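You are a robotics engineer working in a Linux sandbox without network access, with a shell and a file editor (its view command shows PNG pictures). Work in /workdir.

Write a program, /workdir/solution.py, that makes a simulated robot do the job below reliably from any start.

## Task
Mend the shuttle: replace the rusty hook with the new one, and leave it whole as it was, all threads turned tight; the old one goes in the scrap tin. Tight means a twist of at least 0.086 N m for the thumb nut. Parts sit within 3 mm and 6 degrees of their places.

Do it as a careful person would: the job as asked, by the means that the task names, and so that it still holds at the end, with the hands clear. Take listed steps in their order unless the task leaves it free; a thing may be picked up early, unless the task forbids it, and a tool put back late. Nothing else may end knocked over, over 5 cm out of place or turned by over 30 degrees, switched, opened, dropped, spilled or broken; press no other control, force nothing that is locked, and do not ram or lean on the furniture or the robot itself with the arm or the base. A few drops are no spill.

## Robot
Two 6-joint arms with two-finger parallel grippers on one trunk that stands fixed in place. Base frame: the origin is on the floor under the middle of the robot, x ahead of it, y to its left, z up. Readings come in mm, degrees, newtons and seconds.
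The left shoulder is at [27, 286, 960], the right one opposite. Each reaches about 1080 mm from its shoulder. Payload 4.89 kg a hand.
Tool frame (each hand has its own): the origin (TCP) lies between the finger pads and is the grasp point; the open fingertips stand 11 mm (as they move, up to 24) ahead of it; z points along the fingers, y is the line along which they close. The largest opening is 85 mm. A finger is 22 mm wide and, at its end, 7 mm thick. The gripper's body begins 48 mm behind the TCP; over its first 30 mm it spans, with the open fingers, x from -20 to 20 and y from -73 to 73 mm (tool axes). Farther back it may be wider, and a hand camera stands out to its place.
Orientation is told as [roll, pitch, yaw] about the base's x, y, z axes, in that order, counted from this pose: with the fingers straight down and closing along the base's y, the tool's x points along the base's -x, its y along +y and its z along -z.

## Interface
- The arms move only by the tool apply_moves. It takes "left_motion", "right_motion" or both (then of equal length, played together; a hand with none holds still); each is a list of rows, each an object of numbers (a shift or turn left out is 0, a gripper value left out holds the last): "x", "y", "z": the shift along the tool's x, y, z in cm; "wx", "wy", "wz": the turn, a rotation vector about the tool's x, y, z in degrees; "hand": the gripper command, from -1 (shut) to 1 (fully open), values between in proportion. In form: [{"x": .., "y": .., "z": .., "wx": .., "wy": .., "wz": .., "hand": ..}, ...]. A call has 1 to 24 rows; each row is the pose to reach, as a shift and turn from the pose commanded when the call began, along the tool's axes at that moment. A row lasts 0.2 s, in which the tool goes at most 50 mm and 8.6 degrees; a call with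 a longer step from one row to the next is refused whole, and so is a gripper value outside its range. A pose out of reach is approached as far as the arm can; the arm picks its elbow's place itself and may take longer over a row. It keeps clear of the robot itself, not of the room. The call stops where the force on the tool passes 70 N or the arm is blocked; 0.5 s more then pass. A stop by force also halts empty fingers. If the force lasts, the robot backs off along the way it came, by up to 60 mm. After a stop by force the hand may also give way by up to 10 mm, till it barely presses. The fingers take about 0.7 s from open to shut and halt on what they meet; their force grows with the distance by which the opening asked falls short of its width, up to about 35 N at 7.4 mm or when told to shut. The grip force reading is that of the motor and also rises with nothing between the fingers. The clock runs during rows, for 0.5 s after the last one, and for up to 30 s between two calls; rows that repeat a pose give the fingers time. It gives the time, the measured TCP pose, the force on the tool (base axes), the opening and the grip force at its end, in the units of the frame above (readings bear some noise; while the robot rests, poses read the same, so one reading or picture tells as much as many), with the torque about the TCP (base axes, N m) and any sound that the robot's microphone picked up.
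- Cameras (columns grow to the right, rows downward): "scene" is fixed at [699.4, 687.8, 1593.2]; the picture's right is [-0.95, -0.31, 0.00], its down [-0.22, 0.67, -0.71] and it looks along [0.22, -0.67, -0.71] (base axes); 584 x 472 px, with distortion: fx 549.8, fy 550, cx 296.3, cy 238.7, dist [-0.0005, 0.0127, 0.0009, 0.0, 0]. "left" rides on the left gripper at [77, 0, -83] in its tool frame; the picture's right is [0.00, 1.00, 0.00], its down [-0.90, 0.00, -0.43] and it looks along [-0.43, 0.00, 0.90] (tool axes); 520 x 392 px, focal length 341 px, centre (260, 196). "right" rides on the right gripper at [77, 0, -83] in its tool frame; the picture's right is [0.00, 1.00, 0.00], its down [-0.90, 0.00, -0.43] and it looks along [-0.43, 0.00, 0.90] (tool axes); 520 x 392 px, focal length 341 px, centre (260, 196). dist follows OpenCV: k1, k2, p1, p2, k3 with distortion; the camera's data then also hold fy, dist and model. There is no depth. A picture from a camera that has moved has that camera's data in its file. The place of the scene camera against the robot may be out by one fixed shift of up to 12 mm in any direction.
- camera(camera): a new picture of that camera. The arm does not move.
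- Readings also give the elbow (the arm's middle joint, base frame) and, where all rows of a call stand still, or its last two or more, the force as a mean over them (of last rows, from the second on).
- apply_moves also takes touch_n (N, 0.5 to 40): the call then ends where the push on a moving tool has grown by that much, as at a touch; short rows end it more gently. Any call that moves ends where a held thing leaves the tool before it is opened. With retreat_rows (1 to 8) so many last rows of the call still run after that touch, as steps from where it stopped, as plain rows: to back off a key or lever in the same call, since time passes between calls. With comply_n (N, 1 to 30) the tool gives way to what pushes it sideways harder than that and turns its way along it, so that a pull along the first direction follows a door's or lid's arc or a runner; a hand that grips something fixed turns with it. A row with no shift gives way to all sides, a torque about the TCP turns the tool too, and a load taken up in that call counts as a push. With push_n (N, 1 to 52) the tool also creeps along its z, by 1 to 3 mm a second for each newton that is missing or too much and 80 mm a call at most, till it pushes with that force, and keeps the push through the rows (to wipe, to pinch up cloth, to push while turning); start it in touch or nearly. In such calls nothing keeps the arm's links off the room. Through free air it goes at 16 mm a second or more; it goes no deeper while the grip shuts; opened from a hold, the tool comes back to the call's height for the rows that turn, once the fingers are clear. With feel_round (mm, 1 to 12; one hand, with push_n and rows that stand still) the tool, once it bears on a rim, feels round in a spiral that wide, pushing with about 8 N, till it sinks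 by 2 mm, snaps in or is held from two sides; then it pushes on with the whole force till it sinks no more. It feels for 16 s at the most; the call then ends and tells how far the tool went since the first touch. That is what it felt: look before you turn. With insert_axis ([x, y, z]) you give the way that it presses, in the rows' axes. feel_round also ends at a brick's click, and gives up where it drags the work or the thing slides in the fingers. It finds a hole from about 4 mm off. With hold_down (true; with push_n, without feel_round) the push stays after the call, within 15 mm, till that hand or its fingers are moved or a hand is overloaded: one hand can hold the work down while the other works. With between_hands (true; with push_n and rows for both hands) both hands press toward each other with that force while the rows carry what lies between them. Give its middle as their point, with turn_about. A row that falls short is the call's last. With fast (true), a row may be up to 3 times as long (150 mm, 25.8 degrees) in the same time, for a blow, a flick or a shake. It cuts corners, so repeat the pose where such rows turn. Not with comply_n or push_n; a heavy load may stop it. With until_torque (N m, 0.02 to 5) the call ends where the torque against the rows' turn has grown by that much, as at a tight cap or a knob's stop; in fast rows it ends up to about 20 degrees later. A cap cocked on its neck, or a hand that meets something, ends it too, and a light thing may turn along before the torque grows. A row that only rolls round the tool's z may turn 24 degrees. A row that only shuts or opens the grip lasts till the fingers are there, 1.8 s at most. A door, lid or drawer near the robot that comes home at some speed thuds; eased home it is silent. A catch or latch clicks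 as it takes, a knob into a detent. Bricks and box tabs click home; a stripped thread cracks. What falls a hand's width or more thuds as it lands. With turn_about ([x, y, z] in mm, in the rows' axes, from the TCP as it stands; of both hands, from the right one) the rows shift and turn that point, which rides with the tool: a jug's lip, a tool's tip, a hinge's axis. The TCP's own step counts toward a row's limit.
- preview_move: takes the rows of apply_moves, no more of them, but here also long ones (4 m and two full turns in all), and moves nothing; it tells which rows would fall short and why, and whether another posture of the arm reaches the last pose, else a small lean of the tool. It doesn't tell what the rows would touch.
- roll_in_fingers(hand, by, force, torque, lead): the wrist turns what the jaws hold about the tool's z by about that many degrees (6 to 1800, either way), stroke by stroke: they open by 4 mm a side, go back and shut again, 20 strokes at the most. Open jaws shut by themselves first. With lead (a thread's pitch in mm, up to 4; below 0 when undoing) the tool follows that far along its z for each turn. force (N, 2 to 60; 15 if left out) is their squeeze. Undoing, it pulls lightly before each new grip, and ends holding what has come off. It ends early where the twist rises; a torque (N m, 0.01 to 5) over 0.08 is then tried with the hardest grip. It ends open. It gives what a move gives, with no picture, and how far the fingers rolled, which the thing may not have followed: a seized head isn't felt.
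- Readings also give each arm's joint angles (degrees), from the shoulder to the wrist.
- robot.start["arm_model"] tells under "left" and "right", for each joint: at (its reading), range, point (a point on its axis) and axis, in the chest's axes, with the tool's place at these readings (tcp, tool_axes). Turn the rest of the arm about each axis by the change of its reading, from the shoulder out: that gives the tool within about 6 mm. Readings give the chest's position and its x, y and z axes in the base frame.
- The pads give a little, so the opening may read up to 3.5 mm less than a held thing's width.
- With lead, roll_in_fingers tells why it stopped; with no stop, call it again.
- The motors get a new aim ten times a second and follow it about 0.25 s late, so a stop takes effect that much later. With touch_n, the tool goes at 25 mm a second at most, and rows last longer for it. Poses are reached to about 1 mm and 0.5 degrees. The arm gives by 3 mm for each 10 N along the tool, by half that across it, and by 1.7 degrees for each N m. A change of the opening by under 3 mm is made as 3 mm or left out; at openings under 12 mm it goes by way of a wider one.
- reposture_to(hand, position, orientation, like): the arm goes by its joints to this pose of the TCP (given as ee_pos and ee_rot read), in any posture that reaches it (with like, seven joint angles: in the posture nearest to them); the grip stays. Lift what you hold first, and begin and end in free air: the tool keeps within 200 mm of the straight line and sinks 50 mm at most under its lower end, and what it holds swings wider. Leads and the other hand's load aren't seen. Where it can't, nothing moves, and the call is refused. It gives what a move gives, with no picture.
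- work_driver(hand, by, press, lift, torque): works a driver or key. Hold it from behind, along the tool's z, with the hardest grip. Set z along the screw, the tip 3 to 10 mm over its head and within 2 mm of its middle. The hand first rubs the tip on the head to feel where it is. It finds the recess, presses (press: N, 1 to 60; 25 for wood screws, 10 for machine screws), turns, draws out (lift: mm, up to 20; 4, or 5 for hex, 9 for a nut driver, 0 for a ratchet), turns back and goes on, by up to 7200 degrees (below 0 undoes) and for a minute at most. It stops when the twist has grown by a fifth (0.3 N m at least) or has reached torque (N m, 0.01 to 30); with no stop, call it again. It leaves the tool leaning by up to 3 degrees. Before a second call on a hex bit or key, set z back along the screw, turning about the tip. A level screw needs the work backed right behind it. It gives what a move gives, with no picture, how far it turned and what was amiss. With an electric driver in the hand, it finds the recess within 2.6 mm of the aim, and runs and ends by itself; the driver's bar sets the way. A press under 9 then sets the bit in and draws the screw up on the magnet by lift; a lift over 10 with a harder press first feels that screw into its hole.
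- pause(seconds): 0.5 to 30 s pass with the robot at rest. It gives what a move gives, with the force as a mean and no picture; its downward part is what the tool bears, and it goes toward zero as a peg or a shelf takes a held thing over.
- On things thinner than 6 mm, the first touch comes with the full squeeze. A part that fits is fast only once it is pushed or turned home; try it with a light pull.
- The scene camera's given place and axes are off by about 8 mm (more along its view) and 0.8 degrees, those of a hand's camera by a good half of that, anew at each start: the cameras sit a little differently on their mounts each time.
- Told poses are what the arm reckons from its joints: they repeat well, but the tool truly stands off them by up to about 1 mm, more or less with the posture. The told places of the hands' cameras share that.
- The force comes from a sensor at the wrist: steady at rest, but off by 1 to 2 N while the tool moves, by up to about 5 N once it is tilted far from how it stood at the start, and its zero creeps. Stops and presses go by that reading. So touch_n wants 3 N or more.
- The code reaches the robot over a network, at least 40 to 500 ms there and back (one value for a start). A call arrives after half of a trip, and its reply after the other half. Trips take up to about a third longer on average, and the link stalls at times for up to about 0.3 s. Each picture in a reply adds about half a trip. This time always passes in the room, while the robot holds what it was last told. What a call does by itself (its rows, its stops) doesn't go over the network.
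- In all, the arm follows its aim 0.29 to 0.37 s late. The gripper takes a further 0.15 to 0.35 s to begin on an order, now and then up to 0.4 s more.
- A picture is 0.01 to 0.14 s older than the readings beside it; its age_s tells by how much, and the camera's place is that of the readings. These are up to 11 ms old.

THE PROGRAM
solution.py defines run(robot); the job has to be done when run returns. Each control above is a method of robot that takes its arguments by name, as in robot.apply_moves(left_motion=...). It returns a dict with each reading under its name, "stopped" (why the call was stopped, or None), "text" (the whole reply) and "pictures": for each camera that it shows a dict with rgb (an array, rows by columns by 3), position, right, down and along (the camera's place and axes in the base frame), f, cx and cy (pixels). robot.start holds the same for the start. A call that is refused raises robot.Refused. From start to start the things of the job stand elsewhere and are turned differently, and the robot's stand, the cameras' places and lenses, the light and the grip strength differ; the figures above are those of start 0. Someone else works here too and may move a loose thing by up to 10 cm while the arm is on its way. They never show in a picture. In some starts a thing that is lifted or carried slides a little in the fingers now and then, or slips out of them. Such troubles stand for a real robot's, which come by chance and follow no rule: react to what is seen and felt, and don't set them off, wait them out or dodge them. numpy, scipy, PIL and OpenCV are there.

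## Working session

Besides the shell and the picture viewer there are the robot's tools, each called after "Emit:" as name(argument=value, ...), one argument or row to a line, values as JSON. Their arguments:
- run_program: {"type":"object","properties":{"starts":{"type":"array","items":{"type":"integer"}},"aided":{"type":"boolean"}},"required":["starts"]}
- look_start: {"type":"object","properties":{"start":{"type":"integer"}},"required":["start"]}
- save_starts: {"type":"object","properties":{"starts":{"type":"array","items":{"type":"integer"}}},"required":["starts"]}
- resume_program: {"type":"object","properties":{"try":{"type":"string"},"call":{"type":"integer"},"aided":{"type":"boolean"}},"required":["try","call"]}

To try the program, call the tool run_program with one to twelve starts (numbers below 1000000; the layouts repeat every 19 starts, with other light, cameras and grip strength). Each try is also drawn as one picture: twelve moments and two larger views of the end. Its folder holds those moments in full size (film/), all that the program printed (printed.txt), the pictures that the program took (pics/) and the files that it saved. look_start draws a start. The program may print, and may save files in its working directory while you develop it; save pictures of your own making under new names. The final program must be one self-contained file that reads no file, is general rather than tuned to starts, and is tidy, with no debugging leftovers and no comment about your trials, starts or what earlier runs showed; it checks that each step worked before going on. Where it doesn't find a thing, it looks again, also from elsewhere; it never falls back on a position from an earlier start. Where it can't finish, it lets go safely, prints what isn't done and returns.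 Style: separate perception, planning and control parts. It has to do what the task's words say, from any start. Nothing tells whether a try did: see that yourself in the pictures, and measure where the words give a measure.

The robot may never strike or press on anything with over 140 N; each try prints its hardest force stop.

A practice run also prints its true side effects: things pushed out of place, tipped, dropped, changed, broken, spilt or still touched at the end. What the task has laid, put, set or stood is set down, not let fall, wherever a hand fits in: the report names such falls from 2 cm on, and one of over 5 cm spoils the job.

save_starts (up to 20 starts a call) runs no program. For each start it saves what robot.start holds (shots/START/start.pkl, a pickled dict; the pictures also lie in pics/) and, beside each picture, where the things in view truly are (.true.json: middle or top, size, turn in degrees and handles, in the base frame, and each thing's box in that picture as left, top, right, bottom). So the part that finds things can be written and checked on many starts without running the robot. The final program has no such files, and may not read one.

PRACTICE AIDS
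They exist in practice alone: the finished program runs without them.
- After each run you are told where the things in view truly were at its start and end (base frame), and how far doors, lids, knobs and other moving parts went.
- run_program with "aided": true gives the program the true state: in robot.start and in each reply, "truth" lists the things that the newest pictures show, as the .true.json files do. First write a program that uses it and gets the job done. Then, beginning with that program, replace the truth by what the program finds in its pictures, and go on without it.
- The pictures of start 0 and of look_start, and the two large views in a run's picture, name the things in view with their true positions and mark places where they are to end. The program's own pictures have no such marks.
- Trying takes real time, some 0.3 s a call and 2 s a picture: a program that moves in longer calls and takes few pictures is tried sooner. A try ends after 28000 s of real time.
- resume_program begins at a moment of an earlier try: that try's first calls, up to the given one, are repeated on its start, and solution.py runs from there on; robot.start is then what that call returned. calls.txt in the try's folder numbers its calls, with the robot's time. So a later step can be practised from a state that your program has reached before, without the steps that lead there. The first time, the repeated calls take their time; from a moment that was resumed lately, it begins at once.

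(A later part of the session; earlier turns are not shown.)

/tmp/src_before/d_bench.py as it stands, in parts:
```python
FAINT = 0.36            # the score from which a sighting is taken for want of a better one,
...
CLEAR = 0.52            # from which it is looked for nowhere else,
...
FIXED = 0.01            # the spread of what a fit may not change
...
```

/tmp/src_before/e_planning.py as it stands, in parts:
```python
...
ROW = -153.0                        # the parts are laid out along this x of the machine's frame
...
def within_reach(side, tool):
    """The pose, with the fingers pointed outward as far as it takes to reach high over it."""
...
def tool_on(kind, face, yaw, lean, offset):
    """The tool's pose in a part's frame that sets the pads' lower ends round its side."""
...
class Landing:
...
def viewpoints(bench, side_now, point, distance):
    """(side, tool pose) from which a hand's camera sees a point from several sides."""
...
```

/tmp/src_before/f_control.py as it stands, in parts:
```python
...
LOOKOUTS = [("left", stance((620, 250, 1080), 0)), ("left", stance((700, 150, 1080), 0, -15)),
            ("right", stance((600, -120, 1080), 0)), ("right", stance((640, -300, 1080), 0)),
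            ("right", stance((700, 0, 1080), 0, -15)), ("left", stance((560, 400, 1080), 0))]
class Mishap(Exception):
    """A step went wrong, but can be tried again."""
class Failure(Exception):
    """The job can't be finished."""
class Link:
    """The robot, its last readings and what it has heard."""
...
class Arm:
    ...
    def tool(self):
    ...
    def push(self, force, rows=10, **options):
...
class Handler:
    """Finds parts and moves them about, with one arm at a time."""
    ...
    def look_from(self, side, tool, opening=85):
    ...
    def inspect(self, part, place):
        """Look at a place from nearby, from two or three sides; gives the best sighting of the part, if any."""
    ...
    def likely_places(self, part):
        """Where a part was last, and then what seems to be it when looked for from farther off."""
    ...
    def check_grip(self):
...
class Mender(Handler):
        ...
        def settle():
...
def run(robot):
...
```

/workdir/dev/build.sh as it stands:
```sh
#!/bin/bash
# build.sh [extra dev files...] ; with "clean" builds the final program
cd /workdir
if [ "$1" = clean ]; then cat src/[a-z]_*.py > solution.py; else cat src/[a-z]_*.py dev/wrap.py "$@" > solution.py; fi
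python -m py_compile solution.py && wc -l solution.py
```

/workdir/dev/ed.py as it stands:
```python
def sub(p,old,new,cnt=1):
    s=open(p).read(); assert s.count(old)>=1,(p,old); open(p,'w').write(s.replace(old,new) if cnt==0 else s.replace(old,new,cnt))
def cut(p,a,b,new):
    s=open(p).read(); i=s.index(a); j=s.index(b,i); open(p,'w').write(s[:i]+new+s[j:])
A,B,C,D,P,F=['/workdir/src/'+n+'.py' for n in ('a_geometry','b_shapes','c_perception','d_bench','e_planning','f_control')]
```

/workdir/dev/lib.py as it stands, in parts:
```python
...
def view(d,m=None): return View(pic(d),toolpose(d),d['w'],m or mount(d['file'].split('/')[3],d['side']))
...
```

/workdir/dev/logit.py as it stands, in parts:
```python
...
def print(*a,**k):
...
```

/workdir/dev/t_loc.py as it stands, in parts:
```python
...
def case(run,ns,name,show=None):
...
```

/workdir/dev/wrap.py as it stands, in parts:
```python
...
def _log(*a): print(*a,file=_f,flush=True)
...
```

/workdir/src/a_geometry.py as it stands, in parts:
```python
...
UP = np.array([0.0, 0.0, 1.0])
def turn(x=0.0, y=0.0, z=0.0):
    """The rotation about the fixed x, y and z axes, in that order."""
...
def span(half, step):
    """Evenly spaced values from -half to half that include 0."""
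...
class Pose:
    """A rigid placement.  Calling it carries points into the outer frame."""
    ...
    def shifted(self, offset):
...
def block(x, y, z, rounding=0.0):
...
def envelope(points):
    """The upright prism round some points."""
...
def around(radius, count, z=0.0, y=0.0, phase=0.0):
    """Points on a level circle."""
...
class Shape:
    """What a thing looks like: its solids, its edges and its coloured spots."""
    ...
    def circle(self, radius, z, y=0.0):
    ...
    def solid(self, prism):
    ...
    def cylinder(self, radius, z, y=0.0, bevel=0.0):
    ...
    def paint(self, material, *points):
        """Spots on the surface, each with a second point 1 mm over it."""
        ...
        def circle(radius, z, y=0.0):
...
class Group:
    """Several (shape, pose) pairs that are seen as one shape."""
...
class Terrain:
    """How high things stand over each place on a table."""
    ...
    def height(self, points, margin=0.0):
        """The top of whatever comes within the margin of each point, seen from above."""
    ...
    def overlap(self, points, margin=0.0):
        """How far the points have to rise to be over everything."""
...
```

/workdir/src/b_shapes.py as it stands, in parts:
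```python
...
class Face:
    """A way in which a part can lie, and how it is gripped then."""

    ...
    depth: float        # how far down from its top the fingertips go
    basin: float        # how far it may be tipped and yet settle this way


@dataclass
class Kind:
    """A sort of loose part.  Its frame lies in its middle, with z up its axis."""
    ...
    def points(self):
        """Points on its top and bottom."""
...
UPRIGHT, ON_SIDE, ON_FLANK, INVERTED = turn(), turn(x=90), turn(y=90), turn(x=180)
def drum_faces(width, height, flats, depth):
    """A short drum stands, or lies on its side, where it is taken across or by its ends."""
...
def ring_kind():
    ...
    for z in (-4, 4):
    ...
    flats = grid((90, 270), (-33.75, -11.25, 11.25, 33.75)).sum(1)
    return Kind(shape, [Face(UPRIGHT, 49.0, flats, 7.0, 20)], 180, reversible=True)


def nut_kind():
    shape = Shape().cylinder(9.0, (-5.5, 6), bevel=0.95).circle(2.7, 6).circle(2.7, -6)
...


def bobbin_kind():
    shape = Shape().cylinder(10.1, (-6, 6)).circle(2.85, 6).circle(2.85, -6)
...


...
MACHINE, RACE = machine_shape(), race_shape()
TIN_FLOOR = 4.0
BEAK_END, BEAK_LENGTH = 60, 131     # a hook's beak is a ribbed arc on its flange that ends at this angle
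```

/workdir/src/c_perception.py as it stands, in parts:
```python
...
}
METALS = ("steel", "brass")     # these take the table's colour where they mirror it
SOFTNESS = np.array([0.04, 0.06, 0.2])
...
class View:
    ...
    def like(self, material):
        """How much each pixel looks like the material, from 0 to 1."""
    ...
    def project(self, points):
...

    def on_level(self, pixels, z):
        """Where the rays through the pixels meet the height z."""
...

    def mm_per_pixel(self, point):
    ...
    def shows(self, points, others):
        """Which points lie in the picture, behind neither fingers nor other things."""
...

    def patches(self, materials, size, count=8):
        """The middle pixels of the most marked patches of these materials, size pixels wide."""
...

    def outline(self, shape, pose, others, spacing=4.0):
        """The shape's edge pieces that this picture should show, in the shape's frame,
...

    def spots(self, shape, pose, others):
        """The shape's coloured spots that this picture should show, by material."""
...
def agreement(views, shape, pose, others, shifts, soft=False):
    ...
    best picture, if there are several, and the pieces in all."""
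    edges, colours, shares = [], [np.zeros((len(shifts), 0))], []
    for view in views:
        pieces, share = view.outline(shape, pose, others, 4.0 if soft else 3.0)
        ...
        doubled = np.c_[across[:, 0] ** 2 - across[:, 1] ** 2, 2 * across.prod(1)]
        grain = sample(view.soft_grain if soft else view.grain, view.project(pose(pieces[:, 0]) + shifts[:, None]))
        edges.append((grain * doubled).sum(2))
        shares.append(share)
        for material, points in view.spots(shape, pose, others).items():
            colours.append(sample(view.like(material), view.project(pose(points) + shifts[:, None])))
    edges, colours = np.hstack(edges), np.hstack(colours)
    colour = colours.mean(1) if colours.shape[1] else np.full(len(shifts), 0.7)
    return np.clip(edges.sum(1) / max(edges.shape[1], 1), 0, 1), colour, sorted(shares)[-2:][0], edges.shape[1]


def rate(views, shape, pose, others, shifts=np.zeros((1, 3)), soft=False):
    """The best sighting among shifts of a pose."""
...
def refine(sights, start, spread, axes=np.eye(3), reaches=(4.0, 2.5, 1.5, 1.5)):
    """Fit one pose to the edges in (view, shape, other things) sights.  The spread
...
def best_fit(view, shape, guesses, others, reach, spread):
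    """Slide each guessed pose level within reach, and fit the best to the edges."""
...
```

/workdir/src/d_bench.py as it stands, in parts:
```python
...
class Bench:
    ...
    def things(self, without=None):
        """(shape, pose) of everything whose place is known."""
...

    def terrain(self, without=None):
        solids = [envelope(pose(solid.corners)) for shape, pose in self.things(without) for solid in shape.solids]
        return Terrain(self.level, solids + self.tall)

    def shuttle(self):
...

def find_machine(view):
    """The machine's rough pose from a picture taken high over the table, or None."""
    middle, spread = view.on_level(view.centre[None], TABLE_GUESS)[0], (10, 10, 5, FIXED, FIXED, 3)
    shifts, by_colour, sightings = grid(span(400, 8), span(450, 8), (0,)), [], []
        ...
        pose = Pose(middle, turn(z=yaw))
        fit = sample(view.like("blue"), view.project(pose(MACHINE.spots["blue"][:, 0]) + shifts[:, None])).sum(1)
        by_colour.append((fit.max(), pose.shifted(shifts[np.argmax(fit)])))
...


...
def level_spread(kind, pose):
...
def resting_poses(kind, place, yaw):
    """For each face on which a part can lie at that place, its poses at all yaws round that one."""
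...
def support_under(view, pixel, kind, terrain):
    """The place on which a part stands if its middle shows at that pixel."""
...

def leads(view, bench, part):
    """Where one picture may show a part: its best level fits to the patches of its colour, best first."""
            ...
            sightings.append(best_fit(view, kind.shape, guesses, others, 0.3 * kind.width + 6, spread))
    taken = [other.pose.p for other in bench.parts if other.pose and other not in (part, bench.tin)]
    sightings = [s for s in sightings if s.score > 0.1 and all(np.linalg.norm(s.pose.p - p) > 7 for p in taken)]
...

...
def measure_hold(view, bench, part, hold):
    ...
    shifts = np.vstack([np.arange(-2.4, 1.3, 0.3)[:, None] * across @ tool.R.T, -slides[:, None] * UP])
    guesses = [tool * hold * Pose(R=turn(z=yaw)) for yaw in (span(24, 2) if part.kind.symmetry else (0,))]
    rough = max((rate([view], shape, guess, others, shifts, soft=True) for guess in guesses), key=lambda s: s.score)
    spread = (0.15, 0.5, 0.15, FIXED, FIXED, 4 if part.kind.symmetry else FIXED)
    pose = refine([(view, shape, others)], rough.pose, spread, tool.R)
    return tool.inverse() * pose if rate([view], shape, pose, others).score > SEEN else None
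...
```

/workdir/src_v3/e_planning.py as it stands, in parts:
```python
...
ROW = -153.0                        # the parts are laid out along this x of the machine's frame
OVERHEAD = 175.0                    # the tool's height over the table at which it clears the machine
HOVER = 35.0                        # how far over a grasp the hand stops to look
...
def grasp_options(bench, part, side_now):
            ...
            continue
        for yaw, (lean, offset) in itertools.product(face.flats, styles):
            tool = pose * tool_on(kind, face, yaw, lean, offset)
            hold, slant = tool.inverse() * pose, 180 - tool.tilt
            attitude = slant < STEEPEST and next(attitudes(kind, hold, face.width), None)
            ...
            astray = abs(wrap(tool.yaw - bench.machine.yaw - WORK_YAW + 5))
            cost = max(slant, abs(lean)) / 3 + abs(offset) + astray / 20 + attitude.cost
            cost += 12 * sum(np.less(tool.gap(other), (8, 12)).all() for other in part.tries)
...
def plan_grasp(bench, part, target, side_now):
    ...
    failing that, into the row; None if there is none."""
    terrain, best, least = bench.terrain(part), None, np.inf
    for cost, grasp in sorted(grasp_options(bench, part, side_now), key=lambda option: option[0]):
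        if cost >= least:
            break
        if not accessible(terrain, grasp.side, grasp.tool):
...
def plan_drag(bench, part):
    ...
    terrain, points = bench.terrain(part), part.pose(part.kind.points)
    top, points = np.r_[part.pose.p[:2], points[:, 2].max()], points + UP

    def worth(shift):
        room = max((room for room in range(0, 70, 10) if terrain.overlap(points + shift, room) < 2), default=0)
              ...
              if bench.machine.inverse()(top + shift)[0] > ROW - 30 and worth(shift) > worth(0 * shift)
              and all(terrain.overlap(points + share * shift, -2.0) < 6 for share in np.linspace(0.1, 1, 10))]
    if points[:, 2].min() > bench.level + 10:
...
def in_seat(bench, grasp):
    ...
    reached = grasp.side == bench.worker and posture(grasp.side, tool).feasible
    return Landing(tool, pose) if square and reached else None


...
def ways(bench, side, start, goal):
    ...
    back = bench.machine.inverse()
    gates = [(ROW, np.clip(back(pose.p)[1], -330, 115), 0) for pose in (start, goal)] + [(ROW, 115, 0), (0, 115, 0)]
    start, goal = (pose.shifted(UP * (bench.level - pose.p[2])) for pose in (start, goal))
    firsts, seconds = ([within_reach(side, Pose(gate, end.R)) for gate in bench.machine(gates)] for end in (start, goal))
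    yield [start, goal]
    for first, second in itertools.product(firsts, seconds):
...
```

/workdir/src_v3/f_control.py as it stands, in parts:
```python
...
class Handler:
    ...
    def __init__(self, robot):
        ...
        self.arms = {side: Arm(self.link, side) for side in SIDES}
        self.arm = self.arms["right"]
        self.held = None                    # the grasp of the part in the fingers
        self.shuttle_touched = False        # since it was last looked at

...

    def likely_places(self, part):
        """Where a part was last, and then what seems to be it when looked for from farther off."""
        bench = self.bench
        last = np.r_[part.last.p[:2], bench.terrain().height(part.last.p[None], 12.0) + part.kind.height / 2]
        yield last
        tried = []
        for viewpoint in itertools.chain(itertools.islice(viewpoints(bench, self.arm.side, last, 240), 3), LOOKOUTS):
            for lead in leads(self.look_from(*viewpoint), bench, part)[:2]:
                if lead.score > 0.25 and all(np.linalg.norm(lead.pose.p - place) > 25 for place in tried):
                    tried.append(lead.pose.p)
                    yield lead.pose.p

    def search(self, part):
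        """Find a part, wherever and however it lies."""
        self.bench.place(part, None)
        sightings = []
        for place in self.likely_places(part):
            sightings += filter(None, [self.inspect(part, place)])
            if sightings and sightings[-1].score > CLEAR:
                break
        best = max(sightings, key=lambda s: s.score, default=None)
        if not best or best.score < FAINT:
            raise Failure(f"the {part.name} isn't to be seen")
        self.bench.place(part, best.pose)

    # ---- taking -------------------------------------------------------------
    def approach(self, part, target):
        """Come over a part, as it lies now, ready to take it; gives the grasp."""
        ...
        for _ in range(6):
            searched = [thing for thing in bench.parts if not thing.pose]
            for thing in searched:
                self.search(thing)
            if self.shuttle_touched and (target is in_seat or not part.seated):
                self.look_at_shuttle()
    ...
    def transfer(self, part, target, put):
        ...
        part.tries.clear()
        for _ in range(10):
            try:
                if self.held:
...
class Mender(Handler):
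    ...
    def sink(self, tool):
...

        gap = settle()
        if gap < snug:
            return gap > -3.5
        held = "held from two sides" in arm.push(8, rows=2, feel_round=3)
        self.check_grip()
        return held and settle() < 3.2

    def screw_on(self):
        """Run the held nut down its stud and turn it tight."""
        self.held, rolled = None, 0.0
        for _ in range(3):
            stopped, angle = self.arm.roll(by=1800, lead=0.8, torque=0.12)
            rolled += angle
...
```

View /tmp/m.png

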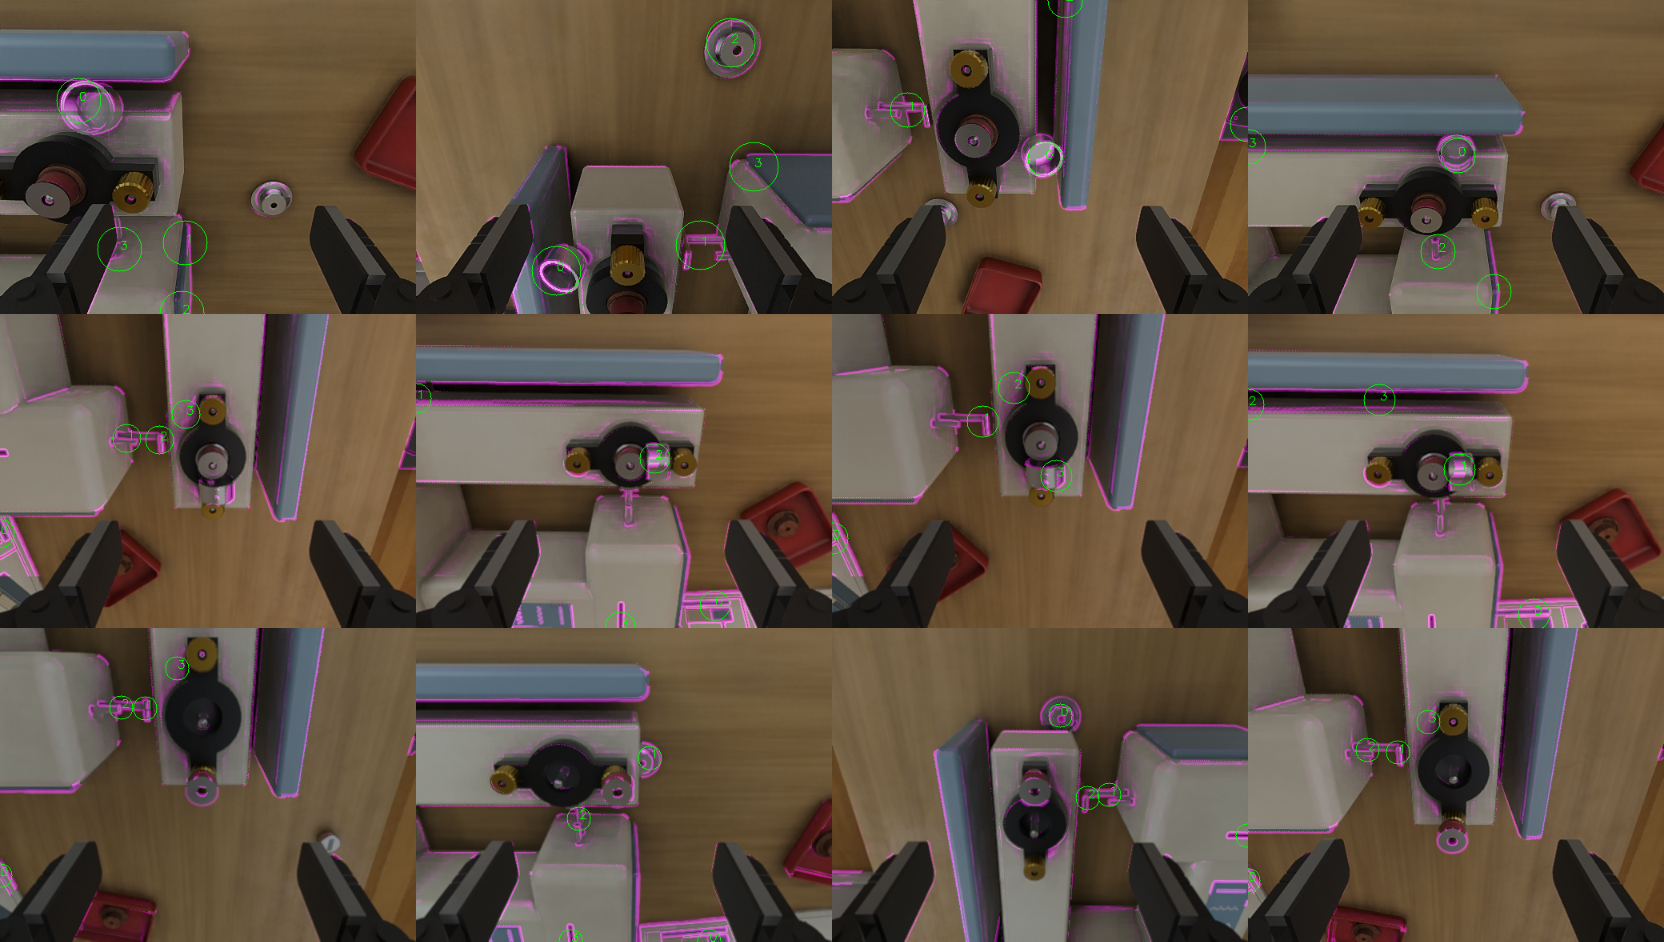

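```bash
cd /workdir; python - <<'E'
exec(open('/workdir/dev/ed.py').read())
cut(C,'''    def patches(self''','''    def outline(self''','''    def silhouette(self, corners):
        """Which pixels a convex body covers."""
        mask = np.zeros(self.size[::-1], np.uint8)
        return cv2.fillConvexPoly(mask, cv2.convexHull(self.project(corners).astype(np.int32)), 1) > 0

    def strange_edges(self, known):
        """How strong an edge each pixel shows that none of the known things explains, from 0 to 1."""
        strength = np.clip((self.dx ** 2 + self.dy ** 2).sum(2) / 15 ** 2, 0, 1)
        for pixel in self.project(Group(known).edges(self.camera.p, 1.0)[:, 0]).astype(int):
            cv2.circle(strength, pixel.tolist(), 3, 0, cv2.FILLED)
        return strength

    def patches(self, marks, size, count):
        """The middle pixels of the patches, size pixels wide, that stand out most in any of the marks."""
        fingers = np.any([self.silhouette(self.tool(solid.corners)) for solid in self.fingers.solids], 0)
        marks = [mark * ~fingers for mark in marks]
        marked = np.max([cv2.GaussianBlur(mark, (0, 0), 0.3 * size) - cv2.GaussianBlur(mark, (0, 0), 0.9 * size)
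                         for mark in marks], 0)
        peaks = (marked >= cv2.dilate(marked, np.ones((int(size) + 1,) * 2))) & (marked > 0.03)
        return np.argwhere(peaks)[np.argsort(-marked[peaks])[:count], ::-1]

''')
cut(D,'''def leads(view''','''    taken = [''','''def marked_places(view, bench, part):
    """Places at which one picture hints at a part: by its colour or, on the pale free arm, by strange edges."""
    kind, terrain = part.kind, bench.terrain(part)
    hints = [(terrain, [view.like(material) for material in kind.shape.spots], 6)]
    deck = bench.machine(DECK.corners)
    if part.seat and view.shows(deck, []).any():
        edges = view.strange_edges(bench.things(part)) * view.silhouette(deck)
        hints.append((Terrain(deck[:, 2].min(), terrain.prisms), [edges], 2))
    for ground, marks, count in hints:
        size = kind.width / view.mm_per_pixel(view.on_level(view.centre[None], ground.level)[0])
        yield from (support_under(view, pixel, kind, ground) for pixel in view.patches(marks, size, count))


def leads(view, bench, part):
    """Where one picture may show a part: its best level fits at the places that hint at it, best first."""
    kind, others, sightings = part.kind, bench.things(part), []
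    for place in marked_places(view, bench, part):
        for guesses in resting_poses(kind, place, part.last.yaw):
            spread = level_spread(kind, guesses[0])
            sightings.append(best_fit(view, kind.shape, guesses, others, 0.3 * kind.width + 6, spread))
''')
sub(B,"""TIN_FLOOR = 4.0
""","""DECK = block((-50, 30), (-70, 56), (90, 135))     # the room over the free arm, round the shuttle
TIN_FLOOR = 4.0
""")
E
export OMP_NUM_THREADS=1; (timeout 500 python dev/t_some.py 0 > /tmp/s0.txt 2>&1 &  timeout 500 python dev/t_some.py 1 > /tmp/s1.txt 2>&1; wait); cat /tmp/s0.txt /tmp/s1.txt | sed -e 's/array//g' -e 's/  */ /g'
```

```text
025_start130 (20, 21) bobbin true (([ 3., 115., 9.]), 0) got err [-0.3 0.3 0.2] t0 sc 0.83 e0.87 c0.94 sh1.00 4+1s
025_start133 (57, 58) new hook true (([20., 69., 8.]), 180) got err [-0.1 -0.4 -0.3] t180 sc 0.84 e0.84 c1.00 sh0.94 1+1s
025_start137 (75, 76) rusty hook true (([ 1., 21., 126.]), 5) got err [-1.1 0.2 0.8] t5 sc 0.74 e0.75 c0.98 sh1.00 1+1s
025_start137 (304, 305) bobbin case true (([-57., 98., 8.]), 180) got err [-1.3 -0.4 -0.2] t180 sc 0.78 e0.78 c0.99 sh0.97 7+1s
025_start134 (89, 90) bobbin case true (([-152., 157., 9.]), 180) got err [-0.3 -0.1 -1.4] t180 sc 0.77 e0.78 c0.98 sh1.00 7+1s
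025_start136 (17, 18) bobbin case true (([-38., 19., 97.]), 166) got err [-0.9 -0.1 0.4] t170 sc 0.72 e0.72 c1.00 sh1.00 17+1s
025_start138 (131, 132) bobbin case true (([ -3., 19., 118.]), 88) got err [ 0.4 0.7 -0. ] t93 sc 0.62 e0.62 c1.00 sh0.84 7+6s
025_start140 (565, 566) bobbin true (([ 1., 40., 126.]), 0) got err [ 166.8 255.5 -112.8] t57 sc 0.28 e0.38 c1.00 sh0.36 2+4s
025_start131 (90, 91) bobbin case true (([ 3., 138., 8.]), 0) got err [-0.2 -1. -0.8] t0 sc 0.66 e0.66 c1.00 sh1.00 19+1s
025_start137 (85, 86) new hook true (([-154., 129., 7.]), 0) got err [-1.1 0.4 1. ] t1 sc 0.82 e0.82 c1.00 sh0.85 1+1s
025_start135 (55, 56) rusty hook true (([ 0., 21., 127.]), 6) got err [ 0.3 -0.4 -0.8] t4 sc 0.71 e0.72 c0.98 sh1.00 1+1s
025_start135 (141, 142) bobbin case true (([ 1., 189., 9.]), 180) got err [ 0.3 -1.1 -1.4] t180 sc 0.61 e0.61 c1.00 sh1.00 7+6s
025_start134 (17, 18) bobbin case true (([ 6., 146., 9.]), 180) got err [ 0.6 -0.3 -1.4] t180 sc 0.76 e0.78 c0.97 sh1.00 21+1s
025_start136 (53, 54) bobbin case true (([-38., 19., 97.]), 166) got err [-0.8 0.2 -0.4] t166 sc 0.74 e0.78 c0.92 sh1.00 11+7s
025_start138 (138, 139) bobbin case true (([ -3., 19., 118.]), 88) got err [ 0.3 -0.3 1.1] t89 sc 0.63 e0.63 c1.00 sh0.84 7+6s
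025_start140 (511, 512) outer thumb nut true (([ 4., 92., 7.]), 0) got err [-0.4 1.3 -1.5] t0 sc 0.77 e0.77 c1.00 sh1.00 1+0s
025_start135 (119, 120) race ring true (([-88., 1., 25.]), 120) got err [-0.1 -0.5 -2.8] t59 sc 0.24 e0.47 c0.31 sh1.00 14+12s
025_start137 (17, 18) bobbin case true (([ 1., 115., 8.]), 0) got err [-0.6 0.1 -0.1] t0 sc 0.76 e0.76 c1.00 sh1.00 23+1s
```

```bash
cd /workdir; python - <<'E'
exec(open('/workdir/dev/ed.py').read())
cut(C,'''    def patches(self''','''        peaks = (marked''','''    def patches(self, mark, size, count):
        """The middle pixels of the patches, size pixels wide, that stand out most in a map of marks."""
        mark = mark * ~np.any([self.silhouette(self.tool(solid.corners)) for solid in self.fingers.solids], 0)
        marked = cv2.GaussianBlur(mark, (0, 0), 0.3 * size) - cv2.GaussianBlur(mark, (0, 0), 0.9 * size)
''')
sub(C,'METALS = ("steel", "brass")     # these','METALS = ("steel", "black", "brass")    # these')
cut(D,'''def marked_places(view''','''def leads(view''','''def marked_places(view, bench, part):
    """Places at which one picture hints at a part: by its colours or, on the pale free arm, by strange edges."""
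    kind, terrain, deck = part.kind, bench.terrain(part), bench.machine(DECK.corners)
    colours = [view.like(material) for material in kind.shape.spots]
    hints = [(terrain, colour, 6 // len(colours)) for colour in colours]
    if part.seat and view.shows(deck, []).any():
        raised, over_deck = Terrain(deck[:, 2].min(), terrain.prisms), view.silhouette(deck)
        hints += [(raised, colour * over_deck, 1) for colour in colours]
        hints.append((raised, view.strange_edges(bench.things(part)) * over_deck, 2))
    for ground, mark, count in hints:
        size = kind.width / view.mm_per_pixel(view.on_level(view.centre[None], ground.level)[0])
        yield from (support_under(view, pixel, kind, ground) for pixel in view.patches(mark, size, count))


''')
E
export OMP_NUM_THREADS=1; python - <<'E' 2>&1 | sed -e 's/array//g' -e 's/  */ /g'
exec(open('/workdir/dev/t_loc.py').read().split("if __name__")[0])
for a in (('025_start140',(565,566),'bobbin'),('025_start140',(529,530),'bobbin'),('025_start130',(20,21),'bobbin'),('025_start135',(119,120),'race ring'),('025_start135',(107,108),'race ring')): case(*a)
import cProfile,pstats
cProfile.run("case('025_start137',(17,18),'bobbin case')",'/tmp/prof'); pstats.Stats('/tmp/prof').sort_stats('cumtime').print_stats(14)
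E
```

```text
025_start140 (565, 566) bobbin true (([ 1., 40., 126.]), 0) got err [ 0.2 -0.2 -0.5] t0 sc 0.72 e0.74 c0.95 sh1.00 3+1s
025_start140 (529, 530) bobbin true (([ 1., 40., 126.]), 0) got err [ 0. 1.2 -2.1] t2 sc 0.82 e0.82 c1.00 sh0.85 3+1s
025_start130 (20, 21) bobbin true (([ 3., 115., 9.]), 0) got err [-0.3 0.3 0.2] t0 sc 0.83 e0.87 c0.94 sh1.00 6+1s
025_start135 (119, 120) race ring true (([-88., 1., 25.]), 120) got err [-0.1 -0.6 -2.8] t59 sc 0.59 e0.74 c0.70 sh1.00 18+12s
025_start135 (107, 108) race ring true (([-88., 1., 25.]), 120) got err [88.8 -1.4 78.1] t0 sc 0.12 e0.32 c0.12 sh1.94 18+11s
025_start137 (17, 18) bobbin case true (([ 1., 115., 8.]), 0) got err [-0.6 0.1 -0.1] t0 sc 0.76 e0.76 c1.00 sh1.00 29+2s
Fri Dec 25 18:30:15 2026 /tmp/prof

 3801486 function calls (3790202 primitive calls) in 30.210 seconds

 Ordered by: cumulative time
 List reduced from 422 to 14 due to restriction <14>

 ncalls tottime percall cumtime percall filename:lineno(function)
 1 0.000 0.000 30.211 30.211 {built-in method builtins.exec}
 1 0.000 0.000 30.210 30.210 <string>:1(<module>)
 1 0.001 0.001 30.210 30.210 <string>:7(case)
 2 0.002 0.001 28.451 14.226 /workdir/src/d_bench.py:198(leads)
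 54 0.001 0.000 27.791 0.515 /workdir/src/c_perception.py:223(best_fit)
 1045 0.030 0.000 27.465 0.026 /workdir/src/c_perception.py:173(rate)
 1045 4.013 0.004 27.415 0.026 /workdir/src/c_perception.py:154(agreement)
15831/4573 0.009 0.000 26.902 0.006 {built-in method builtins.max}
 972 0.004 0.000 26.445 0.027 /workdir/src/c_perception.py:227(<genexpr>)
 12873 9.223 0.001 9.223 0.001 /workdir/src/c_perception.py:57(project)
 222434 6.374 0.000 6.374 0.000 {method 'reduce' of 'numpy.ufunc' objects}
 1443 0.026 0.000 5.380 0.004 /workdir/src/c_perception.py:95(outline)
 2576 0.077 0.000 5.066 0.002 /workdir/src/c_perception.py:69(shows)
 10655 0.020 0.000 4.985 0.000 {method 'sum' of 'numpy.nd' objects}
```

```bash
cd /workdir; python - <<'E'
exec(open('/workdir/dev/ed.py').read())
# quicker projection of shifted points
sub(C,'''    def on_level(self''','''    def project_shifted(self, points, shifts):
        """The pixels of the points, a row for each shift."""
        seen, moved = (np.float32(v @ self.camera.R).T for v in (points - self.camera.p, shifts))
        x, y, z = seen[:, None] + moved[..., None]
        scale = np.float32(self.focal) / np.maximum(z, 1)
        return np.stack([x * scale + np.float32(self.centre[0]), y * scale + np.float32(self.centre[1])], -1)

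    def on_level(self''')
sub(C,"""view.project(pose(pieces[:, 0]) + shifts[:, None]))
        edges.append((grain * doubled).sum(2))""","""view.project_shifted(pose(pieces[:, 0]), shifts))
        edges.append(grain.reshape(len(shifts), -1) @ np.float32(doubled).ravel())
        length += len(pieces)""")
sub(C,"view.project(pose(points) + shifts[:, None])))","view.project_shifted(pose(points), shifts)))")
sub(C,"    edges, colours, shares = [], [np.zeros((len(shifts), 0))], []\n","    edges, colours, shares, length = [], [np.zeros((len(shifts), 0))], [], 0\n")
sub(C,"    edges, colours = np.hstack(edges), np.hstack(colours)\n","    colours = np.hstack(colours)\n")
sub(C,"np.clip(edges.sum(1) / max(edges.shape[1], 1), 0, 1), colour, sorted(shares)[-2:][0], edges.shape[1]","np.clip(sum(edges) / max(length, 1), 0, 1), colour, sorted(shares)[-2:][0], length")
sub(D,"""view.project(pose(MACHINE.spots["blue"][:, 0]) + shifts[:, None])).sum(1)""","""view.project_shifted(pose(MACHINE.spots["blue"][:, 0]), shifts)).sum(1)""")

# no half turns of the cover, the case and the ring
sub(P,"""    return Landing(tool, pose) if square and reached else None
""","""    half_turned = part.kind.symmetry and abs(least - astray) > 90
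    return Landing(tool, pose, 45 if half_turned else 0) if square and reached else None
""")
# gate
sub(P,"""OVERHEAD = 175.0 ""","""BEYOND = 128.0                      # the y at which any part is clear of the free arm's end
OVERHEAD = 175.0 """)
sub(P,"""    gates = [(ROW, np.clip(back(pose.p)[1], -330, 115), 0) for pose in (start, goal)] + [(ROW, 115, 0), (0, 115, 0)]
    start, goal = (pose.shifted(UP * (bench.level - pose.p[2])) for pose in (start, goal))
    firsts, seconds = ([within_reach(side, Pose(gate, end.R)) for gate in bench.machine(gates)] for end in (start, goal))
""","""    gates = [(ROW, np.clip(back(pose.p)[1], -330, BEYOND), 0) for pose in (start, goal)]
    gates = bench.machine([*gates, (ROW, BEYOND, 0), (0, BEYOND, 0)])
    start, goal = (pose.shifted(UP * (bench.level - pose.p[2])) for pose in (start, goal))
    firsts, seconds = ([within_reach(side, Pose(gate, end.R)) for gate in gates] for end in (start, goal))
""")
# the ring's ears
sub(B,"""    basin: float        # how far it may be tipped and yet settle this way
""","""    basin: float        # how far it may be tipped and yet settle this way
    offsets: tuple = (0,)   # of the flats from its middle, along the tool's x
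""")
sub(B,"""    return Kind(shape, [Face(UPRIGHT, 49.0, flats, 7.0, 20)], 180, reversible=True)""",
"""    faces = [Face(UPRIGHT, 49.0, flats, 7.0, 20), Face(UPRIGHT, 18.0, (90, 270), 7.0, 0, (-37, 37))]
    return Kind(shape, faces, 180, reversible=True)""")
sub(P,"""        for yaw, (lean, offset) in itertools.product(face.flats, styles):
            tool = pose * tool_on(kind, face, yaw, lean, offset)
""","""        for yaw, (lean, offset), more in itertools.product(face.flats, styles, face.offsets):
            tool = pose * tool_on(kind, face, yaw, lean, offset + more)
""")
sub(P,"abs(offset) + astray / 20","abs(offset + more) + astray / 20")
# overhangs
sub(D,"""    def terrain(self, without=None):
        solids = [envelope(pose(solid.corners)) for shape, pose in self.things(without) for solid in shape.solids]
        return Terrain(self.level, solids + self.tall)
""","""    def terrain(self, without=None, below=np.inf):
        \"\"\"The terrain of all things but one; what overhangs the height below is left out.\"\"\"
        solids = [pose(solid.corners) for shape, pose in self.things(without) for solid in shape.solids]
        return Terrain(self.level, [envelope(solid) for solid in solids if solid[:, 2].min() < below] + self.tall)
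""")
sub(P,"""    terrain, best, least = bench.terrain(part), None, np.inf
""","""    terrain, best, least = bench.terrain(part), None, np.inf
    if part.pose.p[2] < bench.level + 20 and terrain.overlap(part.pose(part.kind.points), -2.0) > 70:
        return None     # it lies partly under the free arm
""")
sub(P,"""    top, points = np.r_[part.pose.p[:2], points[:, 2].max()], points + UP
""","""    top, points = np.r_[part.pose.p[:2], points[:, 2].max()], points + UP
    ground = bench.terrain(part, below=top[2])
""")
sub(P,"and all(terrain.overlap(points + share * shift, -2.0) < 6","and all(ground.overlap(points + share * shift, -2.0) < 6")
# a drum that is to be laid on its side keeps its spin
cut(D,"""    guesses = [tool * hold * Pose(R=turn(z=yaw))""","""    pose = refine([(view, shape, others)], rough.pose, spread, tool.R)""","""    turning = part.kind.symmetry and not (part.kind.drum and (tool * hold).tilt > 40)
    guesses = [tool * hold * Pose(R=turn(z=yaw)) for yaw in span(24 if turning else 0, 2)]
    rough = max((rate([view], shape, guess, others, shifts, soft=True) for guess in guesses), key=lambda s: s.score)
    spread = (0.15, 0.5, 0.15, FIXED, FIXED, 4 if turning else FIXED)
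""")
# a nut that is upside down
cut(B,"def nut_kind():","def bobbin_kind","""def nut_kind(reversible=True):
    \"\"\"A thumb nut looks alike from both ends; it counts as reversible till it misses its thread.\"\"\"
    shape = Shape().cylinder(9.0, (-5.5, 6), bevel=0.95).circle(2.7, 6).circle(2.7, -6)
    shape.paint("brass", around(6, 10, 6), around(6, 10, -6), around(9, 16))
    faces = drum_faces(16.8, 12, np.arange(22.5, 360, 45), 10.5)
    inverted = [] if reversible else [replace(faces[0], R=INVERTED, basin=0)]
    return Kind(shape, faces + inverted, reversible=reversible, drum=True)


""")
cut(F,"""        gap = settle()
        if gap < snug:""","""    def screw_on""","""        gap = settle()
        if gap > snug:
            held = "held from two sides" in arm.push(8, rows=2, feel_round=3)
            self.check_grip()
            gap = settle() if held else np.inf
        if gap < -3.5 and part.fastening == "thread":
            part.kind = nut_kind(reversible=False)
            self.held.hold = self.held.hold * Pose(R=INVERTED)
            raise Mishap("it slides past its thread, so it is upside down")
        return -3.5 < gap < 3.2

""")
sub(F,"""        arm = self.arm
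        snug = 1.2 if self.held.part.fastening == "thread" else 2.2
""","""        arm, part = self.arm, self.held.part
        snug = 1.2 if part.fastening == "thread" else 2.2
""")
sub(F,"        for _ in range(10):\n            try:","        for _ in range(12):\n            try:")
# look from some way off first
cut(F,"    def likely_places","    # ---- taking","""    def likely_places(self, part):
        \"\"\"What seems to be a part when looked for from some way off, and the place where it was last.\"\"\"
        bench, tried = self.bench, []
        last = np.r_[part.last.p[:2], bench.terrain().height(part.last.p[None], 12.0) + part.kind.height / 2]
        for viewpoint in itertools.chain(itertools.islice(viewpoints(bench, self.arm.side, last, 170), 3), LOOKOUTS):
            found = leads(self.look_from(*viewpoint), bench, part)[:2]
            places = [(lead.score, lead.pose.p) for lead in found if lead.score > 0.25] + [(CLEAR, last)]
            for _, place in sorted(places, key=lambda entry: -entry[0]):
                if all(np.linalg.norm(place - other) > 25 for other in tried):
                    tried.append(place)
                    yield place

    def search(self, part):
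        \"\"\"Find a part, wherever and however it lies.\"\"\"
        self.bench.place(part, None)
        sightings = []
        for place in self.likely_places(part):
            sightings += filter(None, [self.inspect(part, place)])
            if sightings and sightings[-1].score > CLEAR:
                break
        best = max(sightings, key=lambda s: s.score, default=None)
        if not best or best.score < FAINT:
            raise Failure(f"the {part.name} isn't to be seen")
        self.bench.place(part, best.pose)
        self.bench.forget_ousted(part)

""")
sub(D,"""

def find_machine""","""
    def forget_ousted(self, part):
        \"\"\"Forget the places of the loose parts that were thought to lie where this one is.\"\"\"
        for other in self.parts:
            if other.pose and not other.seated and other not in (part, self.tin):
                x, y, z = other.pose.p - part.pose.p
                if np.hypot(x, y) < 0.4 * (part.kind.width + other.kind.width) and abs(z) < 4:
                    self.place(other, None)


def find_machine""")
sub(F,"""            searched = [thing for thing in bench.parts if not thing.pose]
            for thing in searched:
                self.search(thing)
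""","""            searched = []
            while lost := [thing for thing in bench.parts if not thing.pose and thing not in searched]:
                self.search(lost[0])
                searched.append(lost[0])
""")
E
export OMP_NUM_THREADS=1; python dev/t_plan.py 0 1 2 2>&1 | cut -c1-230
```

```text
layout 0 [845. -50. 740.] right hook [948.  235.  747.5] tin [802.  89. 751.]
  cover            right [  0.   0. 119.] rpy [ 0. -0. 90.] w58 -> row [-153. -210.   29.] rpy [ 0. -0. 90.] c0 | z [174], z 177>(-153,0) 57>(-153,-210) | 1.5 0.3 1.2
  bobbin case      right [  0.   0. 136.] rpy [ 0. -0. 75.] w24 -> row [-153.  170.   27.] rpy [ 0. -0. 75.] c0 | z [169], z 158>(0,128) 60>(-153,170) | 0.6 0.1 0.2
  bobbin           right [  0.   0. 134.] rpy [ 0. -0. 68.] w19 -> row [-153.  120.   25.] rpy [ 0. -0. 90.] c0 | z [169], z 155>(0,128) 58>(-153,120) | 0.6 0.2 0.4
  inner thumb nut  right [  0. -38. 132.] rpy [ 0. -0. 68.] w17 -> row [-153.   80.   24.] rpy [ 0. -0. 90.] c0 | z [169], z 155>(0,128) 57>(-153,128) 52>(-153,80) | 0.7 0.1 0.5
  outer thumb nut  right [  0.  38. 132.] rpy [ 0. -0. 68.] w17 -> row [-153.   40.   24.] rpy [ 0. -0. 90.] c0 | z [169], z 151>(0,128) 57>(-153,128) 52>(-153,40) | 0.9 0.1 0.6
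  race ring        right [  0.   0. 121.] rpy [ 0. -0. 79.] w49 -> row [-153.  -90.   22.] rpy [ 0. -0. 79.] c0 | z [169], z 154>(0,128) 57>(-153,128) 50>(-153,-90) | 0.7 0.1 0.4
  rusty hook       right [  0.   0. 124.] rpy [ 0. -0. 90.] w23 -> tin [-52. 135.  34.] rpy [ 0. -0. 90.] c0 | z [169], z 160>(0,128) 64>(-52,135) | 0.5 0.1 0.3
  new hook         left  [101. 283.  31.] rpy [ 0. -8. 53.] w23 -> row [-188.  -13.   31.] rpy [ 0. -8. 90.] c0 | z [170], z 63>(-153,128) 59>(-153,128) 59>(-188,-13) | 2.1 0.1 1.4
  new hook         right [-188.  -10.   30.] rpy [ 0. -0. 90.] w23 -> seat [  0.   0. 124.] rpy [ 0. -0. 72.] c0 | z [169], z 58>(-153,128) 64>(0,128) 160>(0,0) | 0.6 0.0 0.4
  race ring        right [-153.  -90.   22.] rpy [ 0. -0. 79.] w49 -> seat [  0.   0. 121.] rpy [ 0. -0. 79.] c0 | z [169], z 50>(-153,128) 57>(0,128) 154>(0,0) | 0.4 0.1 0.4
  outer thumb nut  right [-153.   40.   24.] rpy [ 0. -0. 90.] w17 -> seat [  0.  38. 137.] rpy [ 0. -0. 68.] c0 | z [169], z 52>(-153,128) 57>(0,128) 151>(0,38) | 0.5 0.1 0.4
  inner thumb nut  right [-153.   80.   24.] rpy [ 0. -0. 90.] w17 -> seat [  0. -38. 137.] rpy [ 0. -0. 68.] c0 | z [169], z 52>(-153,128) 57>(0,128) 155>(0,-38) | 0.4 0.1 0.3
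  bobbin           right [-153.  120.   25.] rpy [ 0. -0. 90.] w19 -> seat [  0.   0. 134.] rpy [ 0. -0. 68.] c0 | z [169], z 58>(0,128) 155>(0,0) | 0.4 0.1 0.3
  bobbin case      right [-153.  170.   27.] rpy [ 0. -0. 75.] w24 -> seat [  0.   0. 138.] rpy [ 0. -0. 75.] c0 | z [169], z 60>(0,128) 158>(0,0) | 0.4 0.1 0.3
  cover            right [-153. -210.   29.] rpy [ 0. -0. 90.] w58 -> seat [  0.   0. 120.] rpy [ 0. -0. 90.] c0 | z [169], z 57>(-153,128) 80>(0,128) 180>(0,0) | 0.7 0.2 0.6
layout 1 [695. -50. 740.] right hook [730.   64.  747.5] tin [646. 283. 751.]
  cover            right [  0.   0. 119.] rpy [ 0. -0. 90.] w58 -> row [-153. -210.   29.] rpy [ 0. -0. 90.] c0 | z [174], z 177>(0,128) 68>(-153,128) 57>(-153,-210) | 0.7 0.2 0.6
  bobbin case      right [  0.   0. 136.] rpy [ 0. -0. 75.] w24 -> row [-153.  170.   27.] rpy [ 0. -0. 75.] c0 | z [169], z 158>(0,128) 55>(-153,170) | 0.4 0.2 0.2
  bobbin           right [  0.   0. 134.] rpy [ 0. -0. 68.] w19 -> row [-153.  120.   25.] rpy [ 0. -0. 90.] c0 | z [169], z 155>(0,128) 53>(-153,120) | 0.5 0.1 0.4
  inner thumb nut  right [  0. -38. 132.] rpy [ 0. -0. 68.] w17 -> row [-153.   80.   24.] rpy [ 0. -0. 90.] c0 | z [169], z 154>(0,128) 52>(-153,128) 52>(-153,80) | 0.7 0.1 0.5
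  outer thumb nut  right [  0.  38. 132.] rpy [ 0. -0. 68.] w17 -> row [-153.   40.   24.] rpy [ 0. -0. 90.] c0 | z [169], z 151>(0,128) 52>(-153,128) 52>(-153,40) | 0.9 0.1 0.7
  race ring        right [  0.   0. 121.] rpy [ 0. -0. 79.] w49 -> row [-153.  -90.   22.] rpy [ 0. -0. 79.] c0 | z [169], z 152>(0,128) 50>(-153,128) 50>(-153,-90) | 0.6 0.1 0.4
  rusty hook       right [  0.   0. 124.] rpy [ 0. -0. 90.] w23 -> tin [-49. 329.  37.] rpy [  0. -10.  90.] c5 | z [169], z 160>(0,128) 64>(-49,329) | 0.7 0.1 0.4
  new hook         right [ 35. 114.  30.] rpy [  0.  -0. -67.] w23 -> seat [  0.   0. 124.] rpy [ 0. -0. 81.] c0 | z [170], z 160>(0,0) | 0.9 0.1 0.1
  race ring        right [-153.  -90.   22.] rpy [ 0. -0. 79.] w49 -> seat [  0.   0. 121.] rpy [ 0. -0. 79.] c0 | z [169], z 50>(-153,128) 50>(0,128) 152>(0,0) | 0.4 0.1 0.4
  outer thumb nut  right [-153.   40.   24.] rpy [ 0. -0. 90.] w17 -> seat [  0.  38. 137.] rpy [ 0. -0. 68.] c0 | z [169], z 52>(-153,128) 52>(0,128) 151>(0,38) | 0.4 0.1 0.3
  inner thumb nut  right [-153.   80.   24.] rpy [ 0. -0. 90.] w17 -> seat [  0. -38. 137.] rpy [ 0. -0. 68.] c0 | z [169], z 52>(-153,128) 52>(0,128) 154>(0,-38) | 0.3 0.0 0.2
  bobbin           right [-153.  120.   25.] rpy [ 0. -0. 90.] w19 -> seat [  0.   0. 134.] rpy [ 0. -0. 68.] c0 | z [169], z 53>(0,128) 155>(0,0) | 0.3 0.1 0.2
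  bobbin case      right [-153.  170.   27.] rpy [ 0. -0. 75.] w24 -> seat [  0.   0. 138.] rpy [ 0. -0. 75.] c0 | z [169], z 55>(0,128) 158>(0,0) | 0.3 0.1 0.2
  cover            right [-153. -210.   29.] rpy [ 0. -0. 90.] w58 -> seat [  0.   0. 120.] rpy [ 0. -0. 90.] c0 | z [169], z 57>(-153,128) 65>(0,128) 177>(0,0) | 0.5 0.2 0.5
layout 2 [ 695. -150.  740.] right hook [773.  -26.  747.5] tin [756. 125. 751.]
  cover            right [  0.   0. 119.] rpy [ 0. -0. 90.] w58 -> row [-153. -210.   29.] rpy [ 0. -0. 90.] c0 | z [174], z 177>(0,128) 65>(-153,128) 57>(-153,-210) | 0.6 0.1 0.6
  bobbin case      right [  0.   0. 136.] rpy [ 0. -0. 75.] w24 -> row [-153.  170.   27.] rpy [ 0. -0. 75.] c0 | z [169], z 158>(0,128) 55>(-153,170) | 0.4 0.2 0.2
  bobbin           right [  0.   0. 134.] rpy [ 0. -0. 67.] w19 -> row [-153.  120.   25.] rpy [ 0. -0. 90.] c0 | z [169], z 155>(0,128) 53>(-153,120) | 0.5 0.1 0.4
  inner thumb nut  right [  0. -38. 132.] rpy [ 0. -0. 68.] w17 -> row [-153.   80.   24.] rpy [ 0. -0. 90.] c0 | z [169], z 154>(0,128) 52>(-153,128) 52>(-153,80) | 0.6 0.1 0.5
  outer thumb nut  right [  0.  38. 132.] rpy [ 0. -0. 68.] w17 -> row [-153.   40.   24.] rpy [ 0. -0. 90.] c0 | z [169], z 151>(0,128) 52>(-153,128) 52>(-153,40) | 0.7 0.1 0.7
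  race ring        right [  0.   0. 121.] rpy [ 0. -0. 79.] w49 -> row [-153.  -90.   22.] rpy [ 0. -0. 79.] c0 | z [169], z 152>(0,128) 50>(-153,128) 50>(-153,-90) | 0.5 0.1 0.4
  rusty hook       right [  0.   0. 124.] rpy [ 0. -0. 90.] w23 -> tin [ 61. 275.  34.] rpy [ 0. -0. 90.] c0 | z [169], z 160>(0,128) 62>(61,275) | 0.5 0.1 0.4
  new hook         right [ 78. 124.  30.] rpy [ 0. -0. 61.] w23 -> seat [  0.   0. 124.] rpy [ 0. -0. 99.] c0 | z [169], z 58>(0,128) 58>(0,128) 160>(0,0) | 0.8 0.1 0.2
  race ring        right [-153.  -90.   22.] rpy [ 0. -0. 79.] w49 -> seat [  0.   0. 121.] rpy [ 0. -0. 79.] c0 | z [169], z 50>(-153,128) 50>(0,128) 152>(0,0) | 0.4 0.1 0.3
  outer thumb nut  right [-153.   40.   24.] rpy [ 0. -0. 90.] w17 -> seat [  0.  38. 137.] rpy [ 0. -0. 68.] c0 | z [169], z 52>(-153,128) 52>(0,128) 151>(0,38) | 0.4 0.1 0.3
  inner thumb nut  right [-153.   80.   24.] rpy [ 0. -0. 90.] w17 -> seat [  0. -38. 137.] rpy [ 0. -0. 68.] c0 | z [169], z 52>(-153,128) 52>(0,128) 154>(0,-38) | 0.3 0.0 0.3
  bobbin           right [-153.  120.   25.] rpy [ 0. -0. 90.] w19 -> seat [  0.   0. 134.] rpy [ 0. -0. 67.] c0 | z [169], z 53>(0,128) 155>(0,0) | 0.3 0.1 0.2
  bobbin case      right [-153.  170.   27.] rpy [ 0. -0. 75.] w24 -> seat [  0.   0. 138.] rpy [ 0. -0. 75.] c0 | z [169], z 55>(0,128) 158>(0,0) | 0.2 0.1 0.2
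  cover            right [-153. -210.   29.] rpy [ 0. -0. 90.] w58 -> seat [  0.   0. 120.] rpy [ 0. -0. 90.] c0 | z [169], z 57>(-153,128) 65>(0,128) 177>(0,0) | 0.4 0.1 0.4
```

```bash
cd /workdir; cat > dev/guard.py <<'E'


# ---- development: bound the real time of a try ----
class _Abort(BaseException): pass
_T0=_time.time(); _LIMIT=1500
_call3=Link.call
def _call4(s,control,**k):
    if _time.time()-_T0>_LIMIT: _log('>> TIME'); raise _Abort()
    return _call3(s,control,**k)
Link.call=_call4
_run5=run
def run(robot):
    global _T0
    _T0=_time.time()
    try: _run5(robot)
    except _Abort: print('aborted')
    _log('>> REAL %.0f'%(_time.time()-_T0))
E
cat > dev/flip.py <<'E'


# ---- development: turn parts over in the row, to practise righting them ----
_fl={'part':None}; _INV=Pose(R=INVERTED)
_confirm0,_measure0,_search0=confirm,measure_hold,Handler.search
def confirm(v,b,p,**k):
    if p is not _fl['part']: return _confirm0(v,b,p,**k)
    keep=p.pose; p.pose=keep*_INV; r=_confirm0(v,b,p,**k); p.pose=keep
    return r and r*_INV
def measure_hold(v,b,p,h):
    return h if p is _fl['part'] else _measure0(v,b,p,h)
def _search9(s,p):
    _search0(s,p)
    if p is _fl['part']: s.bench.place(p,p.pose*_INV)
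Handler.search=_search9
_transfer9=Handler.transfer
def _transfer10(s,part,target,put):
    _transfer9(s,part,target,put)
    b=s.bench
    if target is in_row and part in (b.case,b.nuts[0]):
        _log('>> FLIP',part.name); kind=part.kind
        if part is not b.case: part.kind=nut_kind(False)
        _fl['part']=part; b.place(part,part.pose*_INV)
        for _ in range(4):
            if part.pose.tilt>10: _transfer9(s,part,in_row,put)
        _fl['part']=None; part.kind=kind; b.place(part,None); _log('>> FLIPPED',part.name)
Handler.transfer=_transfer10
E
dev/build.sh dev/flip.py dev/guard.py
```

```text
1998 solution.py
```

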